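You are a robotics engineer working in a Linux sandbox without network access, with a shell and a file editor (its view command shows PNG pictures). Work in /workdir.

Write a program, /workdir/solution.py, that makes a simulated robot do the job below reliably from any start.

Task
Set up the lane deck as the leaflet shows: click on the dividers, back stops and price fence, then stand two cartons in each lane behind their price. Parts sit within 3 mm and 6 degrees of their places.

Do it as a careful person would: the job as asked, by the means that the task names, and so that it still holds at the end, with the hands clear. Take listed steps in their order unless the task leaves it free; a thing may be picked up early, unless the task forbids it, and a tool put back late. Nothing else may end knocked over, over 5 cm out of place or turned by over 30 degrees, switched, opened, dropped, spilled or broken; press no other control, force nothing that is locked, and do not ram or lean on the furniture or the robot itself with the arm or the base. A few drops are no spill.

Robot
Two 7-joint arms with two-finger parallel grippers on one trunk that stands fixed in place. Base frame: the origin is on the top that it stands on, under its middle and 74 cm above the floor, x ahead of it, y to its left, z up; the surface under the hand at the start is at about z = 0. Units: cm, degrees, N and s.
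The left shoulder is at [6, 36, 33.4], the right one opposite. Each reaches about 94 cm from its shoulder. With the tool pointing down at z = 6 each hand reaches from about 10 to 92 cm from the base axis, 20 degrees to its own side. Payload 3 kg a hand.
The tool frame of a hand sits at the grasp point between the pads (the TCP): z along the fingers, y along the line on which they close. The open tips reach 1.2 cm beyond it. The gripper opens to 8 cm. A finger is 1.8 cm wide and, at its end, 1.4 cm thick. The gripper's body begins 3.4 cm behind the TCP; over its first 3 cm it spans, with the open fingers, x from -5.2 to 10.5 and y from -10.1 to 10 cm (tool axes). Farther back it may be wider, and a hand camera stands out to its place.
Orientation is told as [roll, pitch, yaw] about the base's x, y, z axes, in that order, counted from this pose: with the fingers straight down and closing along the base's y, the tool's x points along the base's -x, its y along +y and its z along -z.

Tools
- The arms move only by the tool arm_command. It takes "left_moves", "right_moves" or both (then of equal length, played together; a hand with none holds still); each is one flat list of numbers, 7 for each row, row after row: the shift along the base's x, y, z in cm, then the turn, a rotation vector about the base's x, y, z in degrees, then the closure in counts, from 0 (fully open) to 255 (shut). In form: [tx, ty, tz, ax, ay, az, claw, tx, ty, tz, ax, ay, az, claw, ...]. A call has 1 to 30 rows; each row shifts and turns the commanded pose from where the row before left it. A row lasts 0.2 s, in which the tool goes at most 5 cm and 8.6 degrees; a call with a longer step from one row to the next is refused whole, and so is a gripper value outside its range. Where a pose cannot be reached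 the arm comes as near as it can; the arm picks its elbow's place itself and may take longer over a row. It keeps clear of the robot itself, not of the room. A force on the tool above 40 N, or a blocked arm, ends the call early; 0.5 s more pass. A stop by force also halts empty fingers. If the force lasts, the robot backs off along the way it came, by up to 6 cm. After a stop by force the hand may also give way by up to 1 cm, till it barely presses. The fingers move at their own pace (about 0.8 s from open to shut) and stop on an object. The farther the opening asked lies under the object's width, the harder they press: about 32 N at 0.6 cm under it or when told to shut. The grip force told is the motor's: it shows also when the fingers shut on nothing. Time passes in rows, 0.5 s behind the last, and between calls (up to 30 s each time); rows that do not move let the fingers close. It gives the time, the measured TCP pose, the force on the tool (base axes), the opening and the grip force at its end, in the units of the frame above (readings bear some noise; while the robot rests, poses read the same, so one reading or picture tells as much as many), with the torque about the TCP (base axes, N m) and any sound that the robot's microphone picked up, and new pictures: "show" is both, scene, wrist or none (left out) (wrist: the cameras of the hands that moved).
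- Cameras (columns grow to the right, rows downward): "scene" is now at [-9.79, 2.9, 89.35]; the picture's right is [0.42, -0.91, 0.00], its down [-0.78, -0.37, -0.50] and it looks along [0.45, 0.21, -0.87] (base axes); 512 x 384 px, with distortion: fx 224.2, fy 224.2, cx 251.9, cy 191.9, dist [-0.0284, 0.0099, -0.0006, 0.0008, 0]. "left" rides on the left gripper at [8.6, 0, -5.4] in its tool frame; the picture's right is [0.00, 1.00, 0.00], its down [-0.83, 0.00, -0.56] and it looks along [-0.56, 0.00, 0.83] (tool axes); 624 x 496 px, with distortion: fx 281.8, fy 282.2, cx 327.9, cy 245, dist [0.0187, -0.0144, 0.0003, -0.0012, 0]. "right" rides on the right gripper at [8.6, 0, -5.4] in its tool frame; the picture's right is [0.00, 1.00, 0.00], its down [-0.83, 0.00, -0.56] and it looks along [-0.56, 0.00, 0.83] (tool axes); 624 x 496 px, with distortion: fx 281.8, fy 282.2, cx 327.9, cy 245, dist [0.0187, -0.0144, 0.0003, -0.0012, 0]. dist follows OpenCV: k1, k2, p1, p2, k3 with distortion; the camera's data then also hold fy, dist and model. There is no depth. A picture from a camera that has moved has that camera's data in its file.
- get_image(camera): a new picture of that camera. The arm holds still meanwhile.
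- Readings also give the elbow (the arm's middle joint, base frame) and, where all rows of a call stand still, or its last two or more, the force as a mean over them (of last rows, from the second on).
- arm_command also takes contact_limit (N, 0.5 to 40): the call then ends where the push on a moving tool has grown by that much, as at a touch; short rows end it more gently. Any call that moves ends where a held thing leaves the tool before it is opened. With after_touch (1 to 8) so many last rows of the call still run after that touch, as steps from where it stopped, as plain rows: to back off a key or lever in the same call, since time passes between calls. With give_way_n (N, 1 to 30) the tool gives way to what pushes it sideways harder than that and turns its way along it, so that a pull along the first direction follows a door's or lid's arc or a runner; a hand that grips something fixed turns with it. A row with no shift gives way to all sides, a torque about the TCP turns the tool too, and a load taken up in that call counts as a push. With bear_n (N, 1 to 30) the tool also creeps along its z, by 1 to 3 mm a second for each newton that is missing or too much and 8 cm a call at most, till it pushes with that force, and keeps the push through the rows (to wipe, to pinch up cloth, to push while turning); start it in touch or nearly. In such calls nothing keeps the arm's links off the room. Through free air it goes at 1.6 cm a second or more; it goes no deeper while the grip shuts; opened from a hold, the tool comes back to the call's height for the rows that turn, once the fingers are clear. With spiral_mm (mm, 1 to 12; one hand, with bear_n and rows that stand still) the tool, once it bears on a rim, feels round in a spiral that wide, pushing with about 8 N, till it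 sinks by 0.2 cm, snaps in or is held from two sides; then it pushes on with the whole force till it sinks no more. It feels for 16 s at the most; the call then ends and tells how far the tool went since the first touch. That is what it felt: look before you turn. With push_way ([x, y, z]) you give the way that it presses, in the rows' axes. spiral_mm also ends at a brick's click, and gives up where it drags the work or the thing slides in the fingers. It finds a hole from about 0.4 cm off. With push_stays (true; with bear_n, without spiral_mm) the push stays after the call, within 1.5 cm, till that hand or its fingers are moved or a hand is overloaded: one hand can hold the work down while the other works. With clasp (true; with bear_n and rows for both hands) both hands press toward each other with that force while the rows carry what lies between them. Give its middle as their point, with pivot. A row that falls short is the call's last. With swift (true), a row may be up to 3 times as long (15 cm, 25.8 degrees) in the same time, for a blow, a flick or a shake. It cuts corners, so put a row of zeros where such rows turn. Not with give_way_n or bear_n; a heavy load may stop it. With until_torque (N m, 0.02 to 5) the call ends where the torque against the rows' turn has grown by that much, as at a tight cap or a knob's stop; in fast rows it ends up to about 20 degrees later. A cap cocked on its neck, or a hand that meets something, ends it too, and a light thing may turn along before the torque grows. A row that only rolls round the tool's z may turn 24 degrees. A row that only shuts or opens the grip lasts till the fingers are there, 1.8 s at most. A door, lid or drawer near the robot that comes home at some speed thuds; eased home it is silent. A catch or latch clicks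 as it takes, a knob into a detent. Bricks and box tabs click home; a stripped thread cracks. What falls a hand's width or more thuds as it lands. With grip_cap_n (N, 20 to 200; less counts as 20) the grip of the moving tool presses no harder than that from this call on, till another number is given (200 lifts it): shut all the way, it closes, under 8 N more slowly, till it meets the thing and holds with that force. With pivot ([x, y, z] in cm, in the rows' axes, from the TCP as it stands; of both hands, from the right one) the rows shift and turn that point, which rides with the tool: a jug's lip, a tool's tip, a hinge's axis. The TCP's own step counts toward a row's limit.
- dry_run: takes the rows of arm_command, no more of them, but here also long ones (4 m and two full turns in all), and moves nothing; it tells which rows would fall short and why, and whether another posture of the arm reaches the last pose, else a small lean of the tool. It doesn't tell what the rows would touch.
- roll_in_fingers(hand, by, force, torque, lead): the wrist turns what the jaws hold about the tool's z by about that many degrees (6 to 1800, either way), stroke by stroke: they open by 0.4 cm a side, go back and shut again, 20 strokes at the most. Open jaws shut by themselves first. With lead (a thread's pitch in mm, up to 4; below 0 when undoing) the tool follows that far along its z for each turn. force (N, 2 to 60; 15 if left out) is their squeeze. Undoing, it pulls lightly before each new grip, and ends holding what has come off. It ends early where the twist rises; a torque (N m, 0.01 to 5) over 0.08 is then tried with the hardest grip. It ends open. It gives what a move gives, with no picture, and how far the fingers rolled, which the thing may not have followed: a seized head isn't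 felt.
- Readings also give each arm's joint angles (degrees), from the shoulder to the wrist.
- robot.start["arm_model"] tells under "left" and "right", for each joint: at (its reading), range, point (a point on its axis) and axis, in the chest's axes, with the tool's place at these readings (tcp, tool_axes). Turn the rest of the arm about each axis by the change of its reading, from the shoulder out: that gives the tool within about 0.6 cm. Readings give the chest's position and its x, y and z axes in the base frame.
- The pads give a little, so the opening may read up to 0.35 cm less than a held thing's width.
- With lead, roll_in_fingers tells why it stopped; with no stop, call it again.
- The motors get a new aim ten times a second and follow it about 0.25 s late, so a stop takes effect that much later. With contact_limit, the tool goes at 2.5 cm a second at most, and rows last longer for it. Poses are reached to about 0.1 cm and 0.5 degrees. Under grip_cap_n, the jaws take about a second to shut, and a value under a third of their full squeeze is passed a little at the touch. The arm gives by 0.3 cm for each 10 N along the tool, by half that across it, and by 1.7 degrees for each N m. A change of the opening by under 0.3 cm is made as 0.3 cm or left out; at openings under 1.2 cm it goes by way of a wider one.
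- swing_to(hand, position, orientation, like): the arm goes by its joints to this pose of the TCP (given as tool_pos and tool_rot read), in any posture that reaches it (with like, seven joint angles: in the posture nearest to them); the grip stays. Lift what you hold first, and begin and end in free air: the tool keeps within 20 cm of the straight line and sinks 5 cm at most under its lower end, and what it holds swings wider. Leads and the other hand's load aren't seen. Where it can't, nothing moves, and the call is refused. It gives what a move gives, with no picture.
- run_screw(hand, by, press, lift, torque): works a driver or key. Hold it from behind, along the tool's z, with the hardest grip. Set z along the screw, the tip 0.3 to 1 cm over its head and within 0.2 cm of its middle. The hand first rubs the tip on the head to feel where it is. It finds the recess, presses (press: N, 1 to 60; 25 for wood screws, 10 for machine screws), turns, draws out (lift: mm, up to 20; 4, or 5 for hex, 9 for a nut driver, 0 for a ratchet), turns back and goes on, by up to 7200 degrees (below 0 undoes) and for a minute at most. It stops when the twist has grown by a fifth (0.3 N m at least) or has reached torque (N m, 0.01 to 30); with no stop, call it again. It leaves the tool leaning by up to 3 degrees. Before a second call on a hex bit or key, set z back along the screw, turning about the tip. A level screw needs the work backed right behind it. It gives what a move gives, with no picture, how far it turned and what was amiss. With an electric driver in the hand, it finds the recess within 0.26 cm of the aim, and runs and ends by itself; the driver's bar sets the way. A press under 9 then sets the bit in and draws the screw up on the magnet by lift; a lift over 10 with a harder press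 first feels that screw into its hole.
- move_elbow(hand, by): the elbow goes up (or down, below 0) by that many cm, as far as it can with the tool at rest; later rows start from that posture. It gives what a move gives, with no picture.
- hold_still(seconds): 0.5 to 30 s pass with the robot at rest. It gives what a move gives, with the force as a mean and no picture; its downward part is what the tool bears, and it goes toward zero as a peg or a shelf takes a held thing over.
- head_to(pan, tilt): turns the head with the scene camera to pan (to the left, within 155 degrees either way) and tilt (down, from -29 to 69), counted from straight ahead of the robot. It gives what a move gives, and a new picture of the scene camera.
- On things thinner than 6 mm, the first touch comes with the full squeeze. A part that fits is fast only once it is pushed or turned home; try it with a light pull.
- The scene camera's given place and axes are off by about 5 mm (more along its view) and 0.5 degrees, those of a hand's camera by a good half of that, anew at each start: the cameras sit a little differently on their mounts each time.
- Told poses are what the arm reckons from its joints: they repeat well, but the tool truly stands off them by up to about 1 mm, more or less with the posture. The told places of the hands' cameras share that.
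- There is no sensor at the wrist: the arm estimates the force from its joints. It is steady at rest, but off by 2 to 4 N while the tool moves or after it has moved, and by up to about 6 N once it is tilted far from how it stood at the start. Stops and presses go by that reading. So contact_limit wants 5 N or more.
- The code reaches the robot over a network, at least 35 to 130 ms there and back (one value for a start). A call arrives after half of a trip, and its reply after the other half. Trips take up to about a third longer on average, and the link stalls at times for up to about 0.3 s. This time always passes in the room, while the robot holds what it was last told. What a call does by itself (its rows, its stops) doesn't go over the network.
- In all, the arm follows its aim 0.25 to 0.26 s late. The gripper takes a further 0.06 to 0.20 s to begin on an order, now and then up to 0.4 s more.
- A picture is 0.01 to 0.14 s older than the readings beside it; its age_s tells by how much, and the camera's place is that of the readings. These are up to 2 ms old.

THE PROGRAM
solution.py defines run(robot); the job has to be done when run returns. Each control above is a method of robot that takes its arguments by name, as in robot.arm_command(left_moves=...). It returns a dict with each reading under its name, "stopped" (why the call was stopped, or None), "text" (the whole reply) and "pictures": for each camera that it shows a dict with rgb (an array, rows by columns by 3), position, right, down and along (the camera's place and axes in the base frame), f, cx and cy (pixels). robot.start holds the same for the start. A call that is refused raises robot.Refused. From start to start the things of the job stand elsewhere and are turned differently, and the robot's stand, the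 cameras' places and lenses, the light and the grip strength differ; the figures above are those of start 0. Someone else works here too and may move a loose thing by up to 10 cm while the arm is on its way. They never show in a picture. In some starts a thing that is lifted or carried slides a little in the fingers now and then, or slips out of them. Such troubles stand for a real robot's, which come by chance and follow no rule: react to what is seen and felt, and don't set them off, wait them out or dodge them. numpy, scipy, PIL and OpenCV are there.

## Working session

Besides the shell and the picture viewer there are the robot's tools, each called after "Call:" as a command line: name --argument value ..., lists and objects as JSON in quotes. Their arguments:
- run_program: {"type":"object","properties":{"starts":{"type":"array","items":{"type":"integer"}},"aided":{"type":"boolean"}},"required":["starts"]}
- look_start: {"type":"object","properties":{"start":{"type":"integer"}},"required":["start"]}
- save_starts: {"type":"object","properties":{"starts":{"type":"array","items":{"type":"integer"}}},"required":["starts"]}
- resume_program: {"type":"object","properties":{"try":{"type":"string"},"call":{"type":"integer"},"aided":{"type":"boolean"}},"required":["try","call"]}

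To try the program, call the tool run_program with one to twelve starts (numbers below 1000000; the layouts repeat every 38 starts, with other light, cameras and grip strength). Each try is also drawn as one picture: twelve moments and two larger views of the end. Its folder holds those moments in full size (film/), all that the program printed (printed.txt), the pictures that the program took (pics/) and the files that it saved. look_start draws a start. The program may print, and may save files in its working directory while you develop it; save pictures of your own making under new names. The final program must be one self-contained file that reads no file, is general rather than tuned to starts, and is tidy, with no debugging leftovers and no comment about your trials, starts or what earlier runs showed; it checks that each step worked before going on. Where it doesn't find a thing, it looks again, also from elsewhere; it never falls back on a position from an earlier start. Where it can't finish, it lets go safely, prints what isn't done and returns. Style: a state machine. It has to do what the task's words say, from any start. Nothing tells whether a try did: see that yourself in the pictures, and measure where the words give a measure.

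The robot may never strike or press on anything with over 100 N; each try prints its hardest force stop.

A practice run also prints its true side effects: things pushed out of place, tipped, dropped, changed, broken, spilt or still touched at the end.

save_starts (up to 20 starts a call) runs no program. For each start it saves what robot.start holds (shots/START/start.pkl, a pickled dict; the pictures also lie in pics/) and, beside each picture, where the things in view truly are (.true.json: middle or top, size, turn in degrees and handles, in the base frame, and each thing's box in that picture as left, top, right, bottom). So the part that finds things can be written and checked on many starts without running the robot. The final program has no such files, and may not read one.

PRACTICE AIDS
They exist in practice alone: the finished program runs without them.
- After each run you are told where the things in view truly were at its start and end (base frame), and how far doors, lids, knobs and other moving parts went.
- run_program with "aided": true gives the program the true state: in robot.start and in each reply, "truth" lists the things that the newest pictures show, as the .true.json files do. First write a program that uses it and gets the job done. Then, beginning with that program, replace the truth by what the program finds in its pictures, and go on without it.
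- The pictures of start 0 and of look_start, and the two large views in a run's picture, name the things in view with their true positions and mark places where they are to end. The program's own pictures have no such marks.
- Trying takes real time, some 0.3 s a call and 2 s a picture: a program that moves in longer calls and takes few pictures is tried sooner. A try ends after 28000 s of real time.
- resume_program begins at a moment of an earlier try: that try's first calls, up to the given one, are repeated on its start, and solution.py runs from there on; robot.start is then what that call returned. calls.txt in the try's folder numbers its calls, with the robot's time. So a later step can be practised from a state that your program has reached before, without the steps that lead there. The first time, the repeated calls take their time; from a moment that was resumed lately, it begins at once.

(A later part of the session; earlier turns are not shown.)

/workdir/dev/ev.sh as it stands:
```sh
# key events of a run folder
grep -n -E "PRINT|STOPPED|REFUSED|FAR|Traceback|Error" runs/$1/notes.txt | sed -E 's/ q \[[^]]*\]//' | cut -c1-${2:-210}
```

Call:
run_program --starts '[8,9,15,16,17,19]' --aided true

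```text
start 8: the program ran to its end; ended at 1022 s after 635 calls; force stops 0; side effects: none; picture: runs/028_start8/film.png
truly, at the start (base frame, cm): rose soap carton middle [44.7, 4.6, 4.3], turned -93.0 degrees; rose soap carton middle [43.6, -4.4, 4.3], turned -97.0 degrees; air freshener carton middle [21.7, 6.1, 3.9], turned -85.0 degrees; air freshener carton middle [24.7, -7.0, 3.9], turned -73.0 degrees; flush block carton middle [51.1, 7.4, 3.5], turned -103.0 degrees; flush block carton middle [54.3, -7.2, 3.5], turned -93.0 degrees; moth ball carton middle [35.3, 6.2, 3.7], turned -85.0 degrees; moth ball carton middle [32.4, -1.6, 3.7], turned -73.0 degrees; lane divider middle [18.1, 60.2, 2.0], turned -123.0 degrees; lane divider middle [27.2, 69.9, 2.0], turned -73.0 degrees; lane divider middle [32.0, 63.3, 2.0], turned -83.0 degrees; lane divider middle [31.5, 57.1, 2.0], turned -92.0 degrees; lane divider middle [27.5, 53.7, 2.0], turned -89.0 degrees; back stop middle [42.8, 69.7, 2.8], turned -70.0 degrees; back stop middle [56.0, 46.6, 2.8], turned -81.0 degrees; back stop middle [53.3, 70.5, 2.8], turned -91.0 degrees
truly, at the end (base frame, cm): rose soap carton middle [31.3, 42.6, 5.7], turned -91.0 degrees; rose soap carton middle [28.3, 42.6, 5.7], turned -90.0 degrees; air freshener carton middle [32.0, 34.9, 5.3], turned -90.0 degrees; air freshener carton middle [28.5, 35.0, 5.3], turned -90.0 degrees; flush block carton middle [32.5, 27.2, 4.9], turned -90.0 degrees; flush block carton middle [28.6, 27.2, 4.9], turned -90.0 degrees; moth ball carton middle [31.6, 19.4, 5.1], turned -90.0 degrees; moth ball carton middle [28.3, 19.7, 5.1], turned -90.0 degrees; lane divider middle [33.4, 46.4, 3.4], turned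 -90.0 degrees; lane divider middle [33.4, 23.3, 3.4], turned -90.0 degrees; lane divider middle [33.4, 15.6, 3.4], turned -90.0 degrees; lane divider middle [33.4, 31.0, 3.4], turned -90.0 degrees; lane divider middle [33.4, 38.7, 3.4], turned -90.0 degrees; back stop middle [35.9, 27.2, 4.2], turned -90.0 degrees; back stop middle [34.7, 19.5, 4.2], turned -90.0 degrees; back stop middle [35.1, 34.9, 4.2], turned -90.0 degrees
price fence: its way is barred | price fence: it slipped from the fingers | air freshener carton: it slipped from the fingers | the lane deck is set up cpu 245

start 9: the program did not end by itself; ended at 26815 s after 19057 calls; force stops 24, the hardest at 42 N; side effects: none; picture: runs/028_start9/film.png
truly, at the start (base frame, cm): rose soap carton middle [47.0, 14.7, 4.3], turned -91.0 degrees; rose soap carton middle [39.6, -5.2, 4.3], turned 22.0 degrees; air freshener carton middle [20.7, 6.4, 3.9], turned -74.0 degrees; air freshener carton middle [15.1, -4.6, 3.9], turned -80.0 degrees; flush block carton middle [46.2, 5.6, 3.5], turned -113.0 degrees; flush block carton middle [39.5, 6.5, 3.5], turned -89.0 degrees; moth ball carton middle [32.1, 7.5, 3.7], turned -101.0 degrees; moth ball carton middle [33.0, 0.9, 3.7], turned 1.0 degrees; lane divider middle [26.2, 70.9, 2.0], turned -91.0 degrees; lane divider middle [28.4, 66.4, 2.0], turned -94.0 degrees; lane divider middle [31.0, 62.3, 2.0], turned -93.0 degrees; lane divider middle [29.7, 57.1, 2.0], turned -87.0 degrees; lane divider middle [30.3, 52.3, 2.0], turned -93.0 degrees; back stop middle [40.4, 64.4, 2.8], turned -93.0 degrees; back stop middle [42.1, 56.8, 2.8], turned -107.0 degrees; back stop middle [62.5, 59.9, 2.8], turned -68.0 degrees
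truly, at the end (base frame, cm): rose soap carton middle [47.0, 14.7, 4.3], turned -91.0 degrees; rose soap carton middle [39.6, -5.2, 4.3], turned 22.0 degrees; air freshener carton middle [20.7, 6.4, 3.9], turned -74.0 degrees; air freshener carton middle [15.1, -4.6, 3.9], turned -80.0 degrees; flush block carton middle [46.2, 5.6, 3.5], turned -113.0 degrees; flush block carton middle [39.5, 6.5, 3.5], turned -89.0 degrees; moth ball carton middle [32.1, 7.5, 3.7], turned -101.0 degrees; moth ball carton middle [33.0, 0.9, 3.7], turned 1.0 degrees; lane divider middle [33.4, 31.0, 3.4], turned -90.0 degrees; lane divider middle [33.4, 46.4, 3.4], turned -90.0 degrees; lane divider middle [33.4, 38.7, 3.4], turned -90.0 degrees; lane divider middle [33.4, 15.6, 3.4], turned -90.0 degrees; lane divider middle [33.4, 23.3, 3.4], turned -90.0 degrees; back stop middle [40.4, 64.4, 2.8], turned -93.0 degrees; back stop middle [42.1, 56.8, 2.8], turned -107.0 degrees; back stop middle [48.9, 62.4, 2.8], turned -63.0 degrees

start 15: the program ran to its end; ended at 1201 s after 711 calls; force stops 0; side effects: none; picture: runs/028_start15/film.png
truly, at the start (base frame, cm): rose soap carton middle [51.9, -16.6, 4.3], turned -79.0 degrees; rose soap carton middle [42.2, -27.4, 4.3], turned -148.0 degrees; air freshener carton middle [27.3, -24.9, 3.9], turned -70.0 degrees; air freshener carton middle [32.8, -37.8, 3.9], turned -76.0 degrees; flush block carton middle [51.8, -26.2, 3.5], turned -84.0 degrees; flush block carton middle [44.4, -34.6, 3.5], turned -81.0 degrees; moth ball carton middle [20.7, -22.9, 3.7], turned -77.0 degrees; moth ball carton middle [34.1, -29.8, 3.7], turned -85.0 degrees; lane divider middle [25.3, 45.3, 2.0],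 turned -90.0 degrees; lane divider middle [27.7, 39.0, 2.0], turned -102.0 degrees; lane divider middle [28.9, 32.8, 2.0], turned -84.0 degrees; lane divider middle [30.3, 26.4, 2.0], turned -93.0 degrees; lane divider middle [30.0, 21.5, 2.0], turned -92.0 degrees; back stop middle [44.6, 41.2, 2.8], turned -62.0 degrees; back stop middle [42.7, 32.7, 2.8], turned -63.0 degrees; back stop middle [56.8, 34.9, 2.8], turned -121.0 degrees
truly, at the end (base frame, cm): rose soap carton middle [31.3, 12.5, 5.7], turned -90.0 degrees; rose soap carton middle [28.3, 12.5, 5.7], turned -91.0 degrees; air freshener carton middle [31.8, 4.8, 5.3], turned -90.0 degrees; air freshener carton middle [28.5, 5.0, 5.3], turned -90.0 degrees; flush block carton middle [32.6, -2.8, 4.9], turned -90.0 degrees; flush block carton middle [28.5, -2.8, 4.9], turned 90.0 degrees; moth ball carton middle [28.4, -10.6, 5.1], turned -90.0 degrees; moth ball carton middle [31.6, -10.7, 5.1], turned -90.0 degrees; lane divider middle [33.4, 16.4, 3.4], turned -90.0 degrees; lane divider middle [33.4, 8.7, 3.4], turned -90.0 degrees; lane divider middle [33.4, 1.0, 3.4], turned 90.0 degrees; lane divider middle [33.4, -6.7, 3.4], turned -90.0 degrees; lane divider middle [33.4, -14.4, 3.4], turned -90.0 degrees; back stop middle [34.3, 12.5, 4.2], turned -90.0 degrees; back stop middle [35.9, -2.9, 4.2], turned -90.0 degrees; back stop middle [35.1, 4.8, 4.2], turned -90.0 degrees
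divider: it slipped from the fingers | price fence: it slipped from the fingers | moth ball carton: it slipped from the fingers | moth ball carton: the hand did not get there | moth ball carton: it slipped from the fingers | the front flush block carton is off its place | the lane deck is set up cpu 225

start 16: the program ran to its end; ended at 925 s after 576 calls; force stops 0; side effects: none; picture: runs/028_start16/film.png
truly, at the start (base frame, cm): rose soap carton middle [44.2, -6.5, 4.3], turned -87.0 degrees; rose soap carton middle [43.3, -14.6, 4.3], turned -172.0 degrees; air freshener carton middle [24.3, -3.0, 3.9], turned -110.0 degrees; air freshener carton middle [21.5, -17.4, 3.9], turned -90.0 degrees; flush block carton middle [50.4, -6.4, 3.5], turned -86.0 degrees; flush block carton middle [50.9, -14.4, 3.5], turned -89.0 degrees; moth ball carton middle [35.1, -2.6, 3.7], turned -102.0 degrees; moth ball carton middle [34.6, -15.4, 3.7], turned -72.0 degrees; lane divider middle [21.1, 64.3, 2.0], turned -77.0 degrees; lane divider middle [32.9, 57.5, 2.0], turned -108.0 degrees; lane divider middle [30.0, 52.0, 2.0], turned -88.0 degrees; lane divider middle [29.2, 47.8, 2.0], turned -92.0 degrees; lane divider middle [31.1, 42.7, 2.0], turned -92.0 degrees; back stop middle [42.5, 57.4, 2.8], turned -104.0 degrees; back stop middle [42.2, 47.4, 2.8], turned -93.0 degrees; back stop middle [58.6, 47.8, 2.8], turned -83.0 degrees
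truly, at the end (base frame, cm): rose soap carton middle [31.3, 32.5, 5.7], turned -91.0 degrees; rose soap carton middle [28.1, 32.6, 5.7], turned -89.0 degrees; air freshener carton middle [31.9, 24.8, 5.3], turned -91.0 degrees; air freshener carton middle [28.5, 25.0, 5.3], turned 90.0 degrees; flush block carton middle [28.7, 17.2, 4.9], turned -90.0 degrees; flush block carton middle [32.4, 17.1, 4.9], turned -90.0 degrees; moth ball carton middle [31.5, 9.4, 5.1], turned -90.0 degrees; moth ball carton middle [28.3, 9.5, 5.1], turned -90.0 degrees; lane divider middle [33.4, 36.4, 3.4], turned -90.0 degrees; lane divider middle [33.4, 5.6, 3.4], turned -90.0 degrees; lane divider middle [33.4, 13.3, 3.4], turned -90.0 degrees; lane divider middle [33.4, 28.7, 3.4], turned -90.0 degrees; lane divider middle [33.4, 21.0, 3.4], turned -90.0 degrees; back stop middle [35.1, 24.9, 4.2], turned -90.0 degrees; back stop middle [34.7, 9.5, 4.2], turned -90.0 degrees; back stop middle [35.9, 17.2, 4.2], turned -90.0 degrees
the lane deck is set up cpu 190

start 17: the program ran to its end; ended at 945 s after 549 calls; force stops 0; side effects: none; picture: runs/028_start17/film.png
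truly, at the start (base frame, cm): rose soap carton middle [43.9, -26.0, 4.3], turned -87.0 degrees; rose soap carton middle [43.1, -38.1, 4.3], turned -67.0 degrees; air freshener carton middle [19.8, -24.9, 3.9], turned -69.0 degrees; air freshener carton middle [24.3, -37.3, 3.9], turned -94.0 degrees; flush block carton middle [49.4, -26.1, 3.5], turned -85.0 degrees; flush block carton middle [54.3, -34.4, 3.5], turned -105.0 degrees; moth ball carton middle [35.7, -27.2, 3.7], turned -74.0 degrees; moth ball carton middle [36.9, -39.1, 3.7], turned 104.0 degrees; lane divider middle [41.0, 43.0, 2.0], turned -99.0 degrees; lane divider middle [26.4, 38.8, 2.0], turned -65.0 degrees; lane divider middle [30.8, 32.0, 2.0], turned -85.0 degrees; lane divider middle [30.9, 27.7, 2.0], turned -90.0 degrees; lane divider middle [24.7, 22.9, 2.0], turned -76.0 degrees; back stop middle [42.1, 35.6, 2.8], turned -102.0 degrees; back stop middle [42.9, 24.2, 2.8], turned -71.0 degrees; back stop middle [55.0, 32.6, 2.8], turned -82.0 degrees
truly, at the end (base frame, cm): rose soap carton middle [31.3, 12.6, 5.7], turned -90.0 degrees; rose soap carton middle [28.2, 12.6, 5.7], turned -90.0 degrees; air freshener carton middle [32.0, 4.9, 5.3], turned -90.0 degrees; air freshener carton middle [28.4, 4.8, 5.3], turned 90.0 degrees; flush block carton middle [28.6, -2.8, 4.9], turned -90.0 degrees; flush block carton middle [32.6, -2.9, 4.9], turned -90.0 degrees; moth ball carton middle [31.6, -10.6, 5.1], turned -91.0 degrees; moth ball carton middle [28.3, -10.5, 5.1], turned 90.0 degrees; lane divider middle [33.4, -14.4, 3.4], turned -90.0 degrees; lane divider middle [33.4, 16.4, 3.4], turned -90.0 degrees; lane divider middle [33.4, -6.7, 3.4], turned -90.0 degrees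; lane divider middle [33.4, 1.0, 3.4], turned -90.0 degrees; lane divider middle [33.4, 8.7, 3.4], turned -90.0 degrees; back stop middle [34.3, 12.6, 4.2], turned -91.0 degrees; back stop middle [34.7, -10.5, 4.2], turned -90.0 degrees; price fence middle [25.8, 1.0, 3.1], turned -90.0 degrees
back stop: it slipped from the fingers | flush block carton: it is not where it was seen | the air freshener carton met something | the lane deck is set up cpu 191

start 19: the program ran to its end; ended at 970 s after 445 calls; force stops 0; side effects: none; picture: runs/028_start19/film.png
truly, at the start (base frame, cm): rose soap carton middle [43.8, -12.5, 4.3], turned -82.0 degrees; rose soap carton middle [41.5, -22.5, 4.3], turned -132.0 degrees; air freshener carton middle [13.9, -4.0, 3.9], turned -106.0 degrees; air freshener carton middle [26.2, -21.7, 3.9], turned -66.0 degrees; flush block carton middle [52.3, -11.3, 3.5], turned -116.0 degrees; flush block carton middle [53.5, -26.3, 3.5], turned -62.0 degrees; moth ball carton middle [34.8, -12.2, 3.7], turned -74.0 degrees; moth ball carton middle [32.5, -23.4, 3.7], turned -99.0 degrees; lane divider middle [25.6, 52.9, 2.0], turned -63.0 degrees; lane divider middle [31.1, 46.5, 2.0], turned -87.0 degrees; lane divider middle [29.7, 42.0, 2.0], turned -93.0 degrees; lane divider middle [33.3, 37.2, 2.0], turned -81.0 degrees; lane divider middle [25.8, 32.4, 2.0], turned -84.0 degrees; back stop middle [43.0, 50.8, 2.8], turned -96.0 degrees; back stop middle [45.0, 28.1, 2.8], turned -104.0 degrees; back stop middle [62.7, 42.8, 2.8], turned -87.0 degrees
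truly, at the end (base frame, cm): rose soap carton middle [43.8, -12.5, 4.3], turned -82.0 degrees; rose soap carton middle [41.5, -22.5, 4.3], turned -132.0 degrees; air freshener carton middle [13.9, -4.0, 3.9], turned -106.0 degrees; air freshener carton middle [26.2, -21.7, 3.9], turned -66.0 degrees; flush block carton middle [52.3, -11.3, 3.5], turned -116.0 degrees; flush block carton middle [53.5, -26.3, 3.5], turned -62.0 degrees; moth ball carton middle [34.8, -12.2, 3.7], turned -74.0 degrees; moth ball carton middle [32.5, -23.4, 3.7], turned -99.0 degrees; lane divider middle [46.7, 6.2, 0.6], turned 7.0 degrees; lane divider middle [33.1, 11.0, 2.3], turned -64.0 degrees; lane divider middle [33.4, 3.3, 3.4], turned -90.0 degrees; lane divider middle [33.4, -4.4, 3.4], turned -90.0 degrees; lane divider middle [42.4, 35.1, 2.0], turned -90.0 degrees; back stop middle [43.0, 50.8, 2.8], turned -96.0 degrees; back stop middle [45.0, 28.1, 2.8], turned -104.0 degrees; back stop middle [62.7, 42.8, 2.8], turned -87.0 degrees
k | the divider 3 did not click | the divider 3 did not click | the divider 3 did not click | not done: divider 3, divider 2, divider 1, back stop 4, back stop 3, back stop 2, back stop 1, price fence, rear flush block carton, rear moth ball carton, rear air freshener carton, rear rose soap carton, front flush block carton, front moth ball carton, front air freshener carton, front rose soap carton cpu 173
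```

```bash
cd /workdir; cat > dev/evs.sh <<'E'
for d in runs/$1_*; do echo == $d; sh dev/ev.sh $(basename $d) ${2:-200} | grep -v "changed by as\|TRUTH a[a-z]* back stop\|force on the tool ch\|TRUTH aim"; done
E
sh dev/evs.sh 028
```

```text
== runs/028_start15
80:  #86 arm_c left rows=3 t=136.6 [33.53, -14.38, 4.42] [-0.4, 15.2, -0.5] F [-0.2, -0.1, -0.9] w 0.25 e 54.39 HEARD snap STOPPED stopped in row 3 (left hand): it sank and bears again, or is held fro
138:  #122 arm_c left rows=15 t=219.8 [32.72, 6.67, 5.98] [-0.1, 29.7, 1.2] F [0.0, -0.8, -0.8] w 0.0 e 59.0 STOPPED stopped in row 13 (left hand): the held thing left the tool; the commanded pose is 
143:PRINT divider: it slipped from the fingers
180:    TRUTH approach divider off(tool) [-0.01 -0.07  0.02] tilt 90 yaw -19.0 mine -109.3 FAR
484:  #323 arm_c left rows=17 t=546.3 [43.47, 9.78, 11.88] [0.2, 0.0, -77.7] F [-0.2, -2.2, -2.7] w 0.0 e 63.41 STOPPED stopped in row 7 (left hand): the held thing left the tool; the commanded pose i
489:PRINT price fence: it slipped from the fingers
806:  #509 arm_c left rows=10 t=862.7 [27.52, -11.92, 16.96] [0.4, -15.1, -178.6] F [-1.8, -0.7, -1.0] w 0.47 e 61.82 STOPPED stopped in row 10 (left hand): the held thing left the tool; the commanded
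811:PRINT moth ball carton: it slipped from the fingers
851:PRINT moth ball carton: the hand did not get there
907:    TRUTH approach moth ball carton off(tool) [ 0.06  0.13 -0.02] tilt 90 yaw 89.0 mine -86.3 FAR
916:  #583 arm_c right rows=29 t=985.1 [25.19, -19.26, 10.79] [-0.2, 30.1, 93.1] F [-1.7, 1.7, -0.5] w 0.0 e 64.89 STOPPED stopped in row 4 (right hand): the held thing left the tool; the commanded po
921:PRINT moth ball carton: it slipped from the fingers
976:    TRUTH approach moth ball carton off(tool) [-0.03 -0.18 -0.05] tilt 90 yaw -175.0 mine -86.8 FAR
1025:    TRUTH approach moth ball carton off(tool) [0.26 0.22 0.07] tilt 0 yaw -90.0 mine -90.2 FAR
1109:PRINT the front flush block carton is off its place
1125:PRINT the lane deck is set up
== runs/028_start16
450:  #328 arm_c right rows=3 t=525.3 [25.12, 19.12, 4.39] [0.2, -1.5, 90.3] F [0.8, 0.7, 0.3] w 0.25 e 53.4 STOPPED stopped in row 3 (right hand): it sank and bears again, or is held from two sides; 
835:PRINT the lane deck is set up
== runs/028_start17
80:  #85 arm_c left rows=3 t=145.7 [33.4, -14.35, 4.51] [-1.1, -0.2, -0.6] F [2.2, -0.1, -1.9] w 0.24 e 55.39 HEARD snap STOPPED stopped in row 3 (left hand): it sank and bears again, or is held from 
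239:  #166 arm_c left rows=21 t=291.4 [40.61, 19.09, 11.99] [-0.4, 0.1, -73.9] F [0.9, -0.6, 0.6] w 0.0 e 65.12 STOPPED stopped in row 7 (left hand): the held thing left the tool; the commanded pose i
244:PRINT back stop: it slipped from the fingers
298:  #199 arm_c left rows=3 t=344.9 [33.64, -10.38, 6.43] [0.3, -0.1, -90.6] F [-0.3, 0.3, 1.2] w 0.33 e 58.09 HEARD snap STOPPED stopped in row 3 (left hand): it sank and bears again, or is held fro
326:  #214 arm_c left rows=3 t=372.9 [34.83, -2.46, 6.44] [0.3, -0.1, -90.3] F [-0.4, -0.8, 2.3] w 0.33 e 60.29 HEARD snap STOPPED stopped in row 3 (left hand): it sank and bears again, or is held fro
478:  #307 arm_c right rows=3 t=526.3 [25.17, 2.51, 4.34] [0.2, 0.0, 89.9] F [-2.1, 2.1, -1.8] w 0.24 e 60.7 HEARD snap STOPPED stopped in row 3 (right hand): it sank and bears again, or is held from 
660:    TRUTH approach flush block carton off(tool) [0.65 0.61 1.05] tilt 0 yaw -85.0 mine 120.6 FAR
661:PRINT flush block carton: it is not where it was seen
803:PRINT the air freshener carton met something
907:PRINT the lane deck is set up
== runs/028_start19
106:  #99 arm_c left rows=25 t=170.3 [33.23, 4.89, 10.07] [-0.1, 15.0, 0.4] F [1.0, -0.4, -0.4] w 0.0 e 63.19 STOPPED stopped in row 23 (left hand): the held thing left the tool; the commanded pose is
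111:PRINT divider: it slipped from the fingers
248:PRINT the divider 3 did not click
260:PRINT the divider 3 did not click
304:PRINT the divider 3 did not click
316:PRINT the divider 3 did not click
361:PRINT the divider 3 did not click
373:PRINT the divider 3 did not click
416:PRINT the divider 3 did not click
428:PRINT the divider 3 did not click
471:PRINT the divider 3 did not click
483:PRINT the divider 3 did not click
515:  #321 arm_c left rows=15 t=675.0 [42.24, 6.66, 6.29] [-0.1, -0.3, -66.4] F [2.1, -0.5, 1.0] w 0.0 e 60.18 STOPPED stopped in row 6 (left hand): the held thing left the tool; the commanded pose is
520:PRINT divider: it slipped from the fingers
573:PRINT the divider 3 did not click
585:PRINT the divider 3 did not click
628:PRINT the divider 3 did not click
640:PRINT the divider 3 did not click
683:PRINT the divider 3 did not click
695:PRINT the divider 3 did not click
739:PRINT the divider 3 did not click
751:PRINT the divider 3 did not click
770:PRINT not done: divider 3, divider 2, divider 1, back stop 4, back stop 3, back stop 2, back stop 1, price fence, rear flush block carton, rear moth ball carton, rear air freshener carton, rear ro
== runs/028_start8
505:PRINT price fence: its way is barred
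530:  #404 arm_c left rows=26 t=616.0 [47.53, 46.78, 17.79] [0.5, -29.8, -90.2] F [-1.0, 1.5, 1.9] w 0.0 e 64.81 HEARD thud STOPPED stopped in row 20 (left hand): the held thing left the tool; the com
535:PRINT price fence: it slipped from the fingers
838:  #570 arm_c right rows=23 t=900.2 [24.76, -5.2, 17.05] [0.1, -14.9, -164.3] F [1.4, -1.0, 2.4] w 0.0 e 64.69 STOPPED stopped in row 6 (right hand): the held thing left the tool; the commanded pos
843:PRINT air freshener carton: it slipped from the fingers
957:PRINT the lane deck is set up
== runs/028_start9
634:PRINT divider: it is not where it was seen
989:  #655 arm_c left rows=5 t=966.1 [33.38, 38.69, 4.5] [0.2, 29.9, 0.0] F [-0.2, 1.8, 3.6] w 0.25 e 61.99 HEARD snap STOPPED stopped in row 5 (left hand): the force on the tool passed its limit at 4
4093:  #2544 arm_c left rows=5 t=3450.1 [33.44, 46.38, 4.57] [0.1, 15.0, 0.4] F [1.1, 0.9, 0.9] w 0.25 e 63.1 STOPPED stopped in row 5 (left hand): the force on the tool passed its limit at 41 N (the 
5317:PRINT divider: it is not where it was seen
7216:  #4474 arm_c left rows=5 t=6346.6 [33.38, 38.69, 4.54] [0.1, 30.3, 0.0] F [1.1, 1.7, 2.1] w 0.25 e 61.51 STOPPED stopped in row 5 (left hand): the force on the tool passed its limit at 40 N (the
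7296:  #4527 arm_c left rows=5 t=6435.4 [33.37, 38.72, 4.52] [0.0, 30.3, 0.0] F [-0.8, 1.9, 3.0] w 0.25 e 62.11 HEARD snap STOPPED stopped in row 5 (left hand): the force on the tool passed its limit 
9287:  #5762 arm_c left rows=5 t=8245.4 [33.35, 38.68, 4.52] [0.0, 30.3, -0.1] F [-0.3, 0.9, 2.7] w 0.25 e 61.61 STOPPED stopped in row 5 (left hand): the force on the tool passed its limit at 40 N (t
14591:  #9040 arm_c left rows=5 t=12706.3 [33.33, 38.71, 4.56] [0.0, 30.6, -0.1] F [0.4, 1.5, 0.1] w 0.25 e 61.63 HEARD snap STOPPED stopped in row 5 (left hand): the force on the tool passed its limi
17521:  #10853 arm_c left rows=5 t=15139.5 [33.36, 38.69, 4.5] [0.1, 29.7, 0.0] F [2.2, -0.9, -1.1] w 0.25 e 61.6 HEARD snap STOPPED stopped in row 5 (left hand): the force on the tool passed its limi
18140:  #11241 arm_c left rows=5 t=15653.1 [33.36, 38.68, 4.49] [-0.1, 30.1, -0.1] F [0.8, 1.4, -2.9] w 0.25 e 62.19 HEARD pop STOPPED stopped in row 5 (left hand): the force on the tool passed its li
19452:  #12029 arm_c left rows=5 t=16726.8 [33.34, 38.67, 4.5] [0.1, 30.4, -0.1] F [1.6, 1.6, -4.0] w 0.25 e 61.69 HEARD pop STOPPED stopped in row 5 (left hand): the force on the tool passed its limi
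20410:  #12631 arm_c left rows=5 t=17614.4 [33.38, 46.39, 4.61] [0.1, 15.2, 0.2] F [1.0, 1.9, -0.1] w 0.25 e 63.19 HEARD pop STOPPED stopped in row 5 (left hand): the force on the tool passed its limi
21219:  #13129 arm_c left rows=5 t=18277.9 [33.34, 38.69, 4.49] [0.2, 30.3, 0.2] F [2.8, 3.4, 0.1] w 0.25 e 61.93 HEARD snap STOPPED stopped in row 5 (left hand): the force on the tool passed its limi
21328:  #13195 arm_c left rows=5 t=18356.0 [33.35, 46.38, 4.48] [0.3, 15.3, 0.3] F [2.8, 1.7, -1.8] w 0.25 e 62.89 HEARD snap STOPPED stopped in row 5 (left hand): the force on the tool passed its lim
23047:  #14221 arm_c left rows=5 t=19828.4 [33.4, 38.68, 4.5] [0.3, 30.2, 0.1] F [3.1, 1.4, -0.4] w 0.25 e 61.7 HEARD snap STOPPED stopped in row 5 (left hand): the force on the tool passed its limit 
23120:  #14265 arm_c left rows=5 t=19883.0 [33.38, 38.68, 4.43] [0.1, 30.2, 0.1] F [1.8, 2.4, -0.4] w 0.25 e 61.29 HEARD snap STOPPED stopped in row 5 (left hand): the force on the tool passed its lim
23845:  #14721 arm_c left rows=5 t=20544.4 [33.4, 38.7, 4.53] [0.0, 30.0, 0.0] F [1.2, 2.0, 0.0] w 0.25 e 62.11 HEARD snap STOPPED stopped in row 5 (left hand): the force on the tool passed its limit 
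23954:  #14787 arm_c left rows=5 t=20625.0 [33.34, 46.4, 4.47] [0.1, 15.2, 0.2] F [2.9, 2.9, -0.3] w 0.25 e 63.12 HEARD snap STOPPED stopped in row 5 (left hand): the force on the tool passed its limi
24930:  #15367 arm_c left rows=2 t=21446.3 [33.39, 38.7, 4.59] [0.2, 30.1, 0.0] F [2.6, 2.4, 5.3] w 0.25 e 62.32 HEARD pop STOPPED stopped in row 2 (left hand): the force on the tool passed its limit 
25234:  #15555 arm_c left rows=5 t=21731.8 [33.44, 46.39, 4.58] [-0.1, 15.0, -0.1] F [3.3, 1.6, -0.2] w 0.25 e 63.2 STOPPED stopped in row 5 (left hand): the force on the tool passed its limit at 40 N
25253:  #15566 arm_c left rows=5 t=21746.4 [33.45, 38.66, 4.55] [0.3, 30.2, 0.0] F [2.5, 3.1, 1.0] w 0.25 e 61.42 HEARD pop STOPPED stopped in row 5 (left hand): the force on the tool passed its limit
28662:  #17629 arm_c left rows=5 t=24816.2 [33.43, 46.41, 4.62] [-0.1, 15.0, 0.0] F [2.8, 1.7, -0.6] w 0.25 e 63.2 STOPPED stopped in row 5 (left hand): the force on the tool passed its limit at 41 N 
28681:  #17640 arm_c left rows=5 t=24830.9 [33.36, 38.69, 4.5] [0.2, 30.2, 0.1] F [3.6, -0.6, 0.9] w 0.25 e 61.3 HEARD snap STOPPED stopped in row 5 (left hand): the force on the tool passed its limit
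29010:PRINT divider: it is not where it was seen
29683:  #18234 arm_c left rows=5 t=25689.7 [33.32, 46.35, 4.55] [0.0, 15.1, 0.1] F [3.6, -1.6, -0.3] w 0.25 e 63.41 STOPPED stopped in row 5 (left hand): the force on the tool passed its limit at 40 N
30334:  #18637 arm_c left rows=5 t=26238.5 [33.36, 46.39, 4.64] [0.0, 15.3, -0.1] F [3.6, -0.6, 0.1] w 0.25 e 63.38 STOPPED stopped in row 5 (left hand): the force on the tool passed its limit at 40 N
30425:  #18692 arm_c left rows=5 t=26306.6 [33.3, 38.67, 4.44] [0.1, 30.0, -0.1] F [4.2, -0.1, 0.9] w 0.25 e 61.5 STOPPED stopped in row 5 (left hand): the force on the tool passed its limit at 40 N (
```

```bash
cd /workdir && wc -l src/*.py && cat build.sh && cat dev/hooks.py
```

```text
    94 src/a_geometry.py
   175 src/b_deck.py
    79 src/c_shapes.py
   532 src/c_sight.py
   279 src/d_arm.py
   450 src/e_plan.py
   499 src/f_job.py
  2108 total
cd /workdir; cat src/a_geometry.py src/b_deck.py src/c_shapes.py src/c_sight.py src/d_arm.py src/e_plan.py src/f_job.py > solution.py
if [ "$1" != final ]; then cat dev/hooks.py >> solution.py; fi
python3 -m py_compile solution.py && wc -l solution.py


# ======== development hooks (never part of the final file)
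import pickle as _pk, builtins as _b, time as _t, traceback as _tb
np.set_printoptions(suppress=True, linewidth=250, precision=2)
_notes = open('notes.txt', 'w'); _msgs = []; _pics = []; _states = []
def note(*a): _b.print(*a, file=_notes, flush=True)
def print(*a): note('PRINT', *a); _msgs.append(' '.join(map(str, a)))
class _Spy:
    def __init__(s, r): s._r = r; s.start = r.start; s.Refused = r.Refused; s.n = 0; s.job = None
    def __getattr__(s, name):
        f = getattr(s._r, name)
        def call(**kw):
            s.n += 1
            try: r = f(**kw)
            except s.Refused as e: note('  #%d %s REFUSED %s' % (s.n, name, e)); raise
            if name == 'dry_run':
                if 'every row is in reach' not in r['text']: note('  #%d dry_run %s' % (s.n, r['text'][:400].replace('\n', ' ')))
            elif name in ('get_image', 'head_to'):
                h = kw.get('camera', 'scene'); j = s.job; a = j.arms[h == 'right']; p = dict(r['pictures'][h])
                p['rgb'] = cv2.imencode('.png', p['rgb'])[1]
                _pics.append(dict(n=s.n, name=s.state if h != 'scene' else 'scene', arm=h, pic=p, tool=a.tool, opening=a.opening, truth=r.get('truth'), mount=a.mount, table=a.table,
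                                  deck=j.room and j.room.deck, things=j.room and [(t.kind.name, t.frame.copy(), t.place and t.place.name) for t in j.room.others()],
                                  move=j.move and (j.room.things.index(j.move.thing) if j.move.thing in j.room.things else -1, j.move.hold, j.move.goal, j.move.arm.name)))
                note('  #%d picture %d %s' % (s.n, len(_pics) - 1, h))
            else:
                h = kw.get('hand') or ('left' if 'left_moves' in kw else 'right')
                note('  #%d %s %s rows=%d t=%.1f' % (s.n, name[:5], h, len(kw.get(h + '_moves', [])) // 7, r['time']), r[h + '_tool_pos'], r[h + '_tool_rot'], 'F', r[h + '_ft_force'], 'w', r[h + '_gripper_width'],
                     'e', r[h + '_elbow'][2], 'q', np.round(r[h + '_joint angles']).astype(int).tolist(), *(['HEARD', r['heard']] if r.get('heard') else []), *(['STOPPED', r['stopped']] if r['stopped'] else []))
                if 'spiral_mm' in kw or r['stopped'] or 'out of reach' in r['text']: note('    TEXT', ' | '.join(l for l in r['text'].split('\n') if not l.startswith(('left_', 'right_', 'chest', 'head', 'time'))))
            m = s.job.move
            if m and r.get('truth') and s.state in ('carry', 'aim', 'click', 'stand', 'release', 'approach', 'grip') and name != 'dry_run':
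                tool = m.arm.tool
                fr = m.thing.frame if s.state in ('approach', 'grip', 'release') else tool @ inverse(m.hold); mid = moved(fr, m.thing.kind.shape.middle)
                c = [o for o in r['truth'] if m.thing.kind.name in o['name']]
                if c and name == 'get_image':
                    o = min(c, key=lambda o: np.linalg.norm(o['centre'] - mid)); d = (o['centre'] - mid) @ tool[:3, :3]
                    note('    TRUTH', s.state, m.thing.kind.name, 'off(tool)', d, 'tilt', o['tilt'], 'yaw', o['yaw'], 'mine %.1f' % wrap(np.degrees(np.arctan2(fr[1, 0], fr[0, 0])) - 90), 'FAR' if np.linalg.norm(d) > .3 or o['tilt'] > 1 else '')
            return r
        return call
def _wrap(name):
    f = getattr(Job, name)
    def g(self):
        self.robot.state = name; t = _t.process_time(); m = self.move; before = m and m.hold
        if name in ('choose', 'reroute'): _states.append(dict(name=name, n=self.robot.n, deck=self.room.deck, clutter=self.room.clutter, readings={k: v for k, v in self.readings.items() if k not in ('pictures', 'truth')}, things=[(t.kind.name, t.frame.copy(), t.place and t.place.name) for t in self.room.others()]))
        note('STATE', name, len(_states) - 1 if name in ('choose', 'reroute') else ''); out = f(self); m = self.move
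        if name in ('choose', 'reroute') and out in (self.approach, self.carry): note('  PLAN', type(m).__name__, m.arm.name, m.thing.kind.name, m.thing.middle, '->', m.place and m.place.name, m.goal[:3, 3], 'grip', m.grip.tool[:3, 3], m.grip.width, 'z', m.grip.tool[:3, 2], 'cost %.1f' % m.cost, 'cpu %.1f' % (_t.process_time() - t))
        if name == 'aim' and m.target is not None: note('  AIM', m.thing.kind.name, 'slide', step_between(inverse(before), inverse(m.hold)), 'deck', step_between(m.goal @ m.hold, m.target))
        return out
    setattr(Job, name, g)
for _n in ('clear_view locate_deck calibrate_cameras take_stock search_near search_table inspect choose approach push grip dropped carry aim click stand release take_over reroute put_down recover secure press_again').split():
    if hasattr(Job, _n): _wrap(_n)
_agreement = agreement
def agreement(thing, views, others):
    r = _agreement(thing, views, others); import sys
    who = sys._getframe(1).f_code.co_name
    if who in ('approach', 'aim', 'update'): note('   agree', who, thing.kind.name, thing.middle, '%.2f %.2f' % r, 'at place' if thing.place else '')
    return r
def run(robot):
    spy = _Spy(robot); job = Job(spy); spy.job = job; spy.state = ''
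    try: job.run()
    except Exception: note(_tb.format_exc()); _msgs.append('CRASH ' + _tb.format_exc()[-120:])
    finally:
        _pk.dump(_pics, open('log.pkl', 'wb')); _pk.dump(_states, open('states.pkl', 'wb'))
        _b.print(' | '.join(_msgs)[-400:], 'cpu %.0f' % _t.process_time())
```

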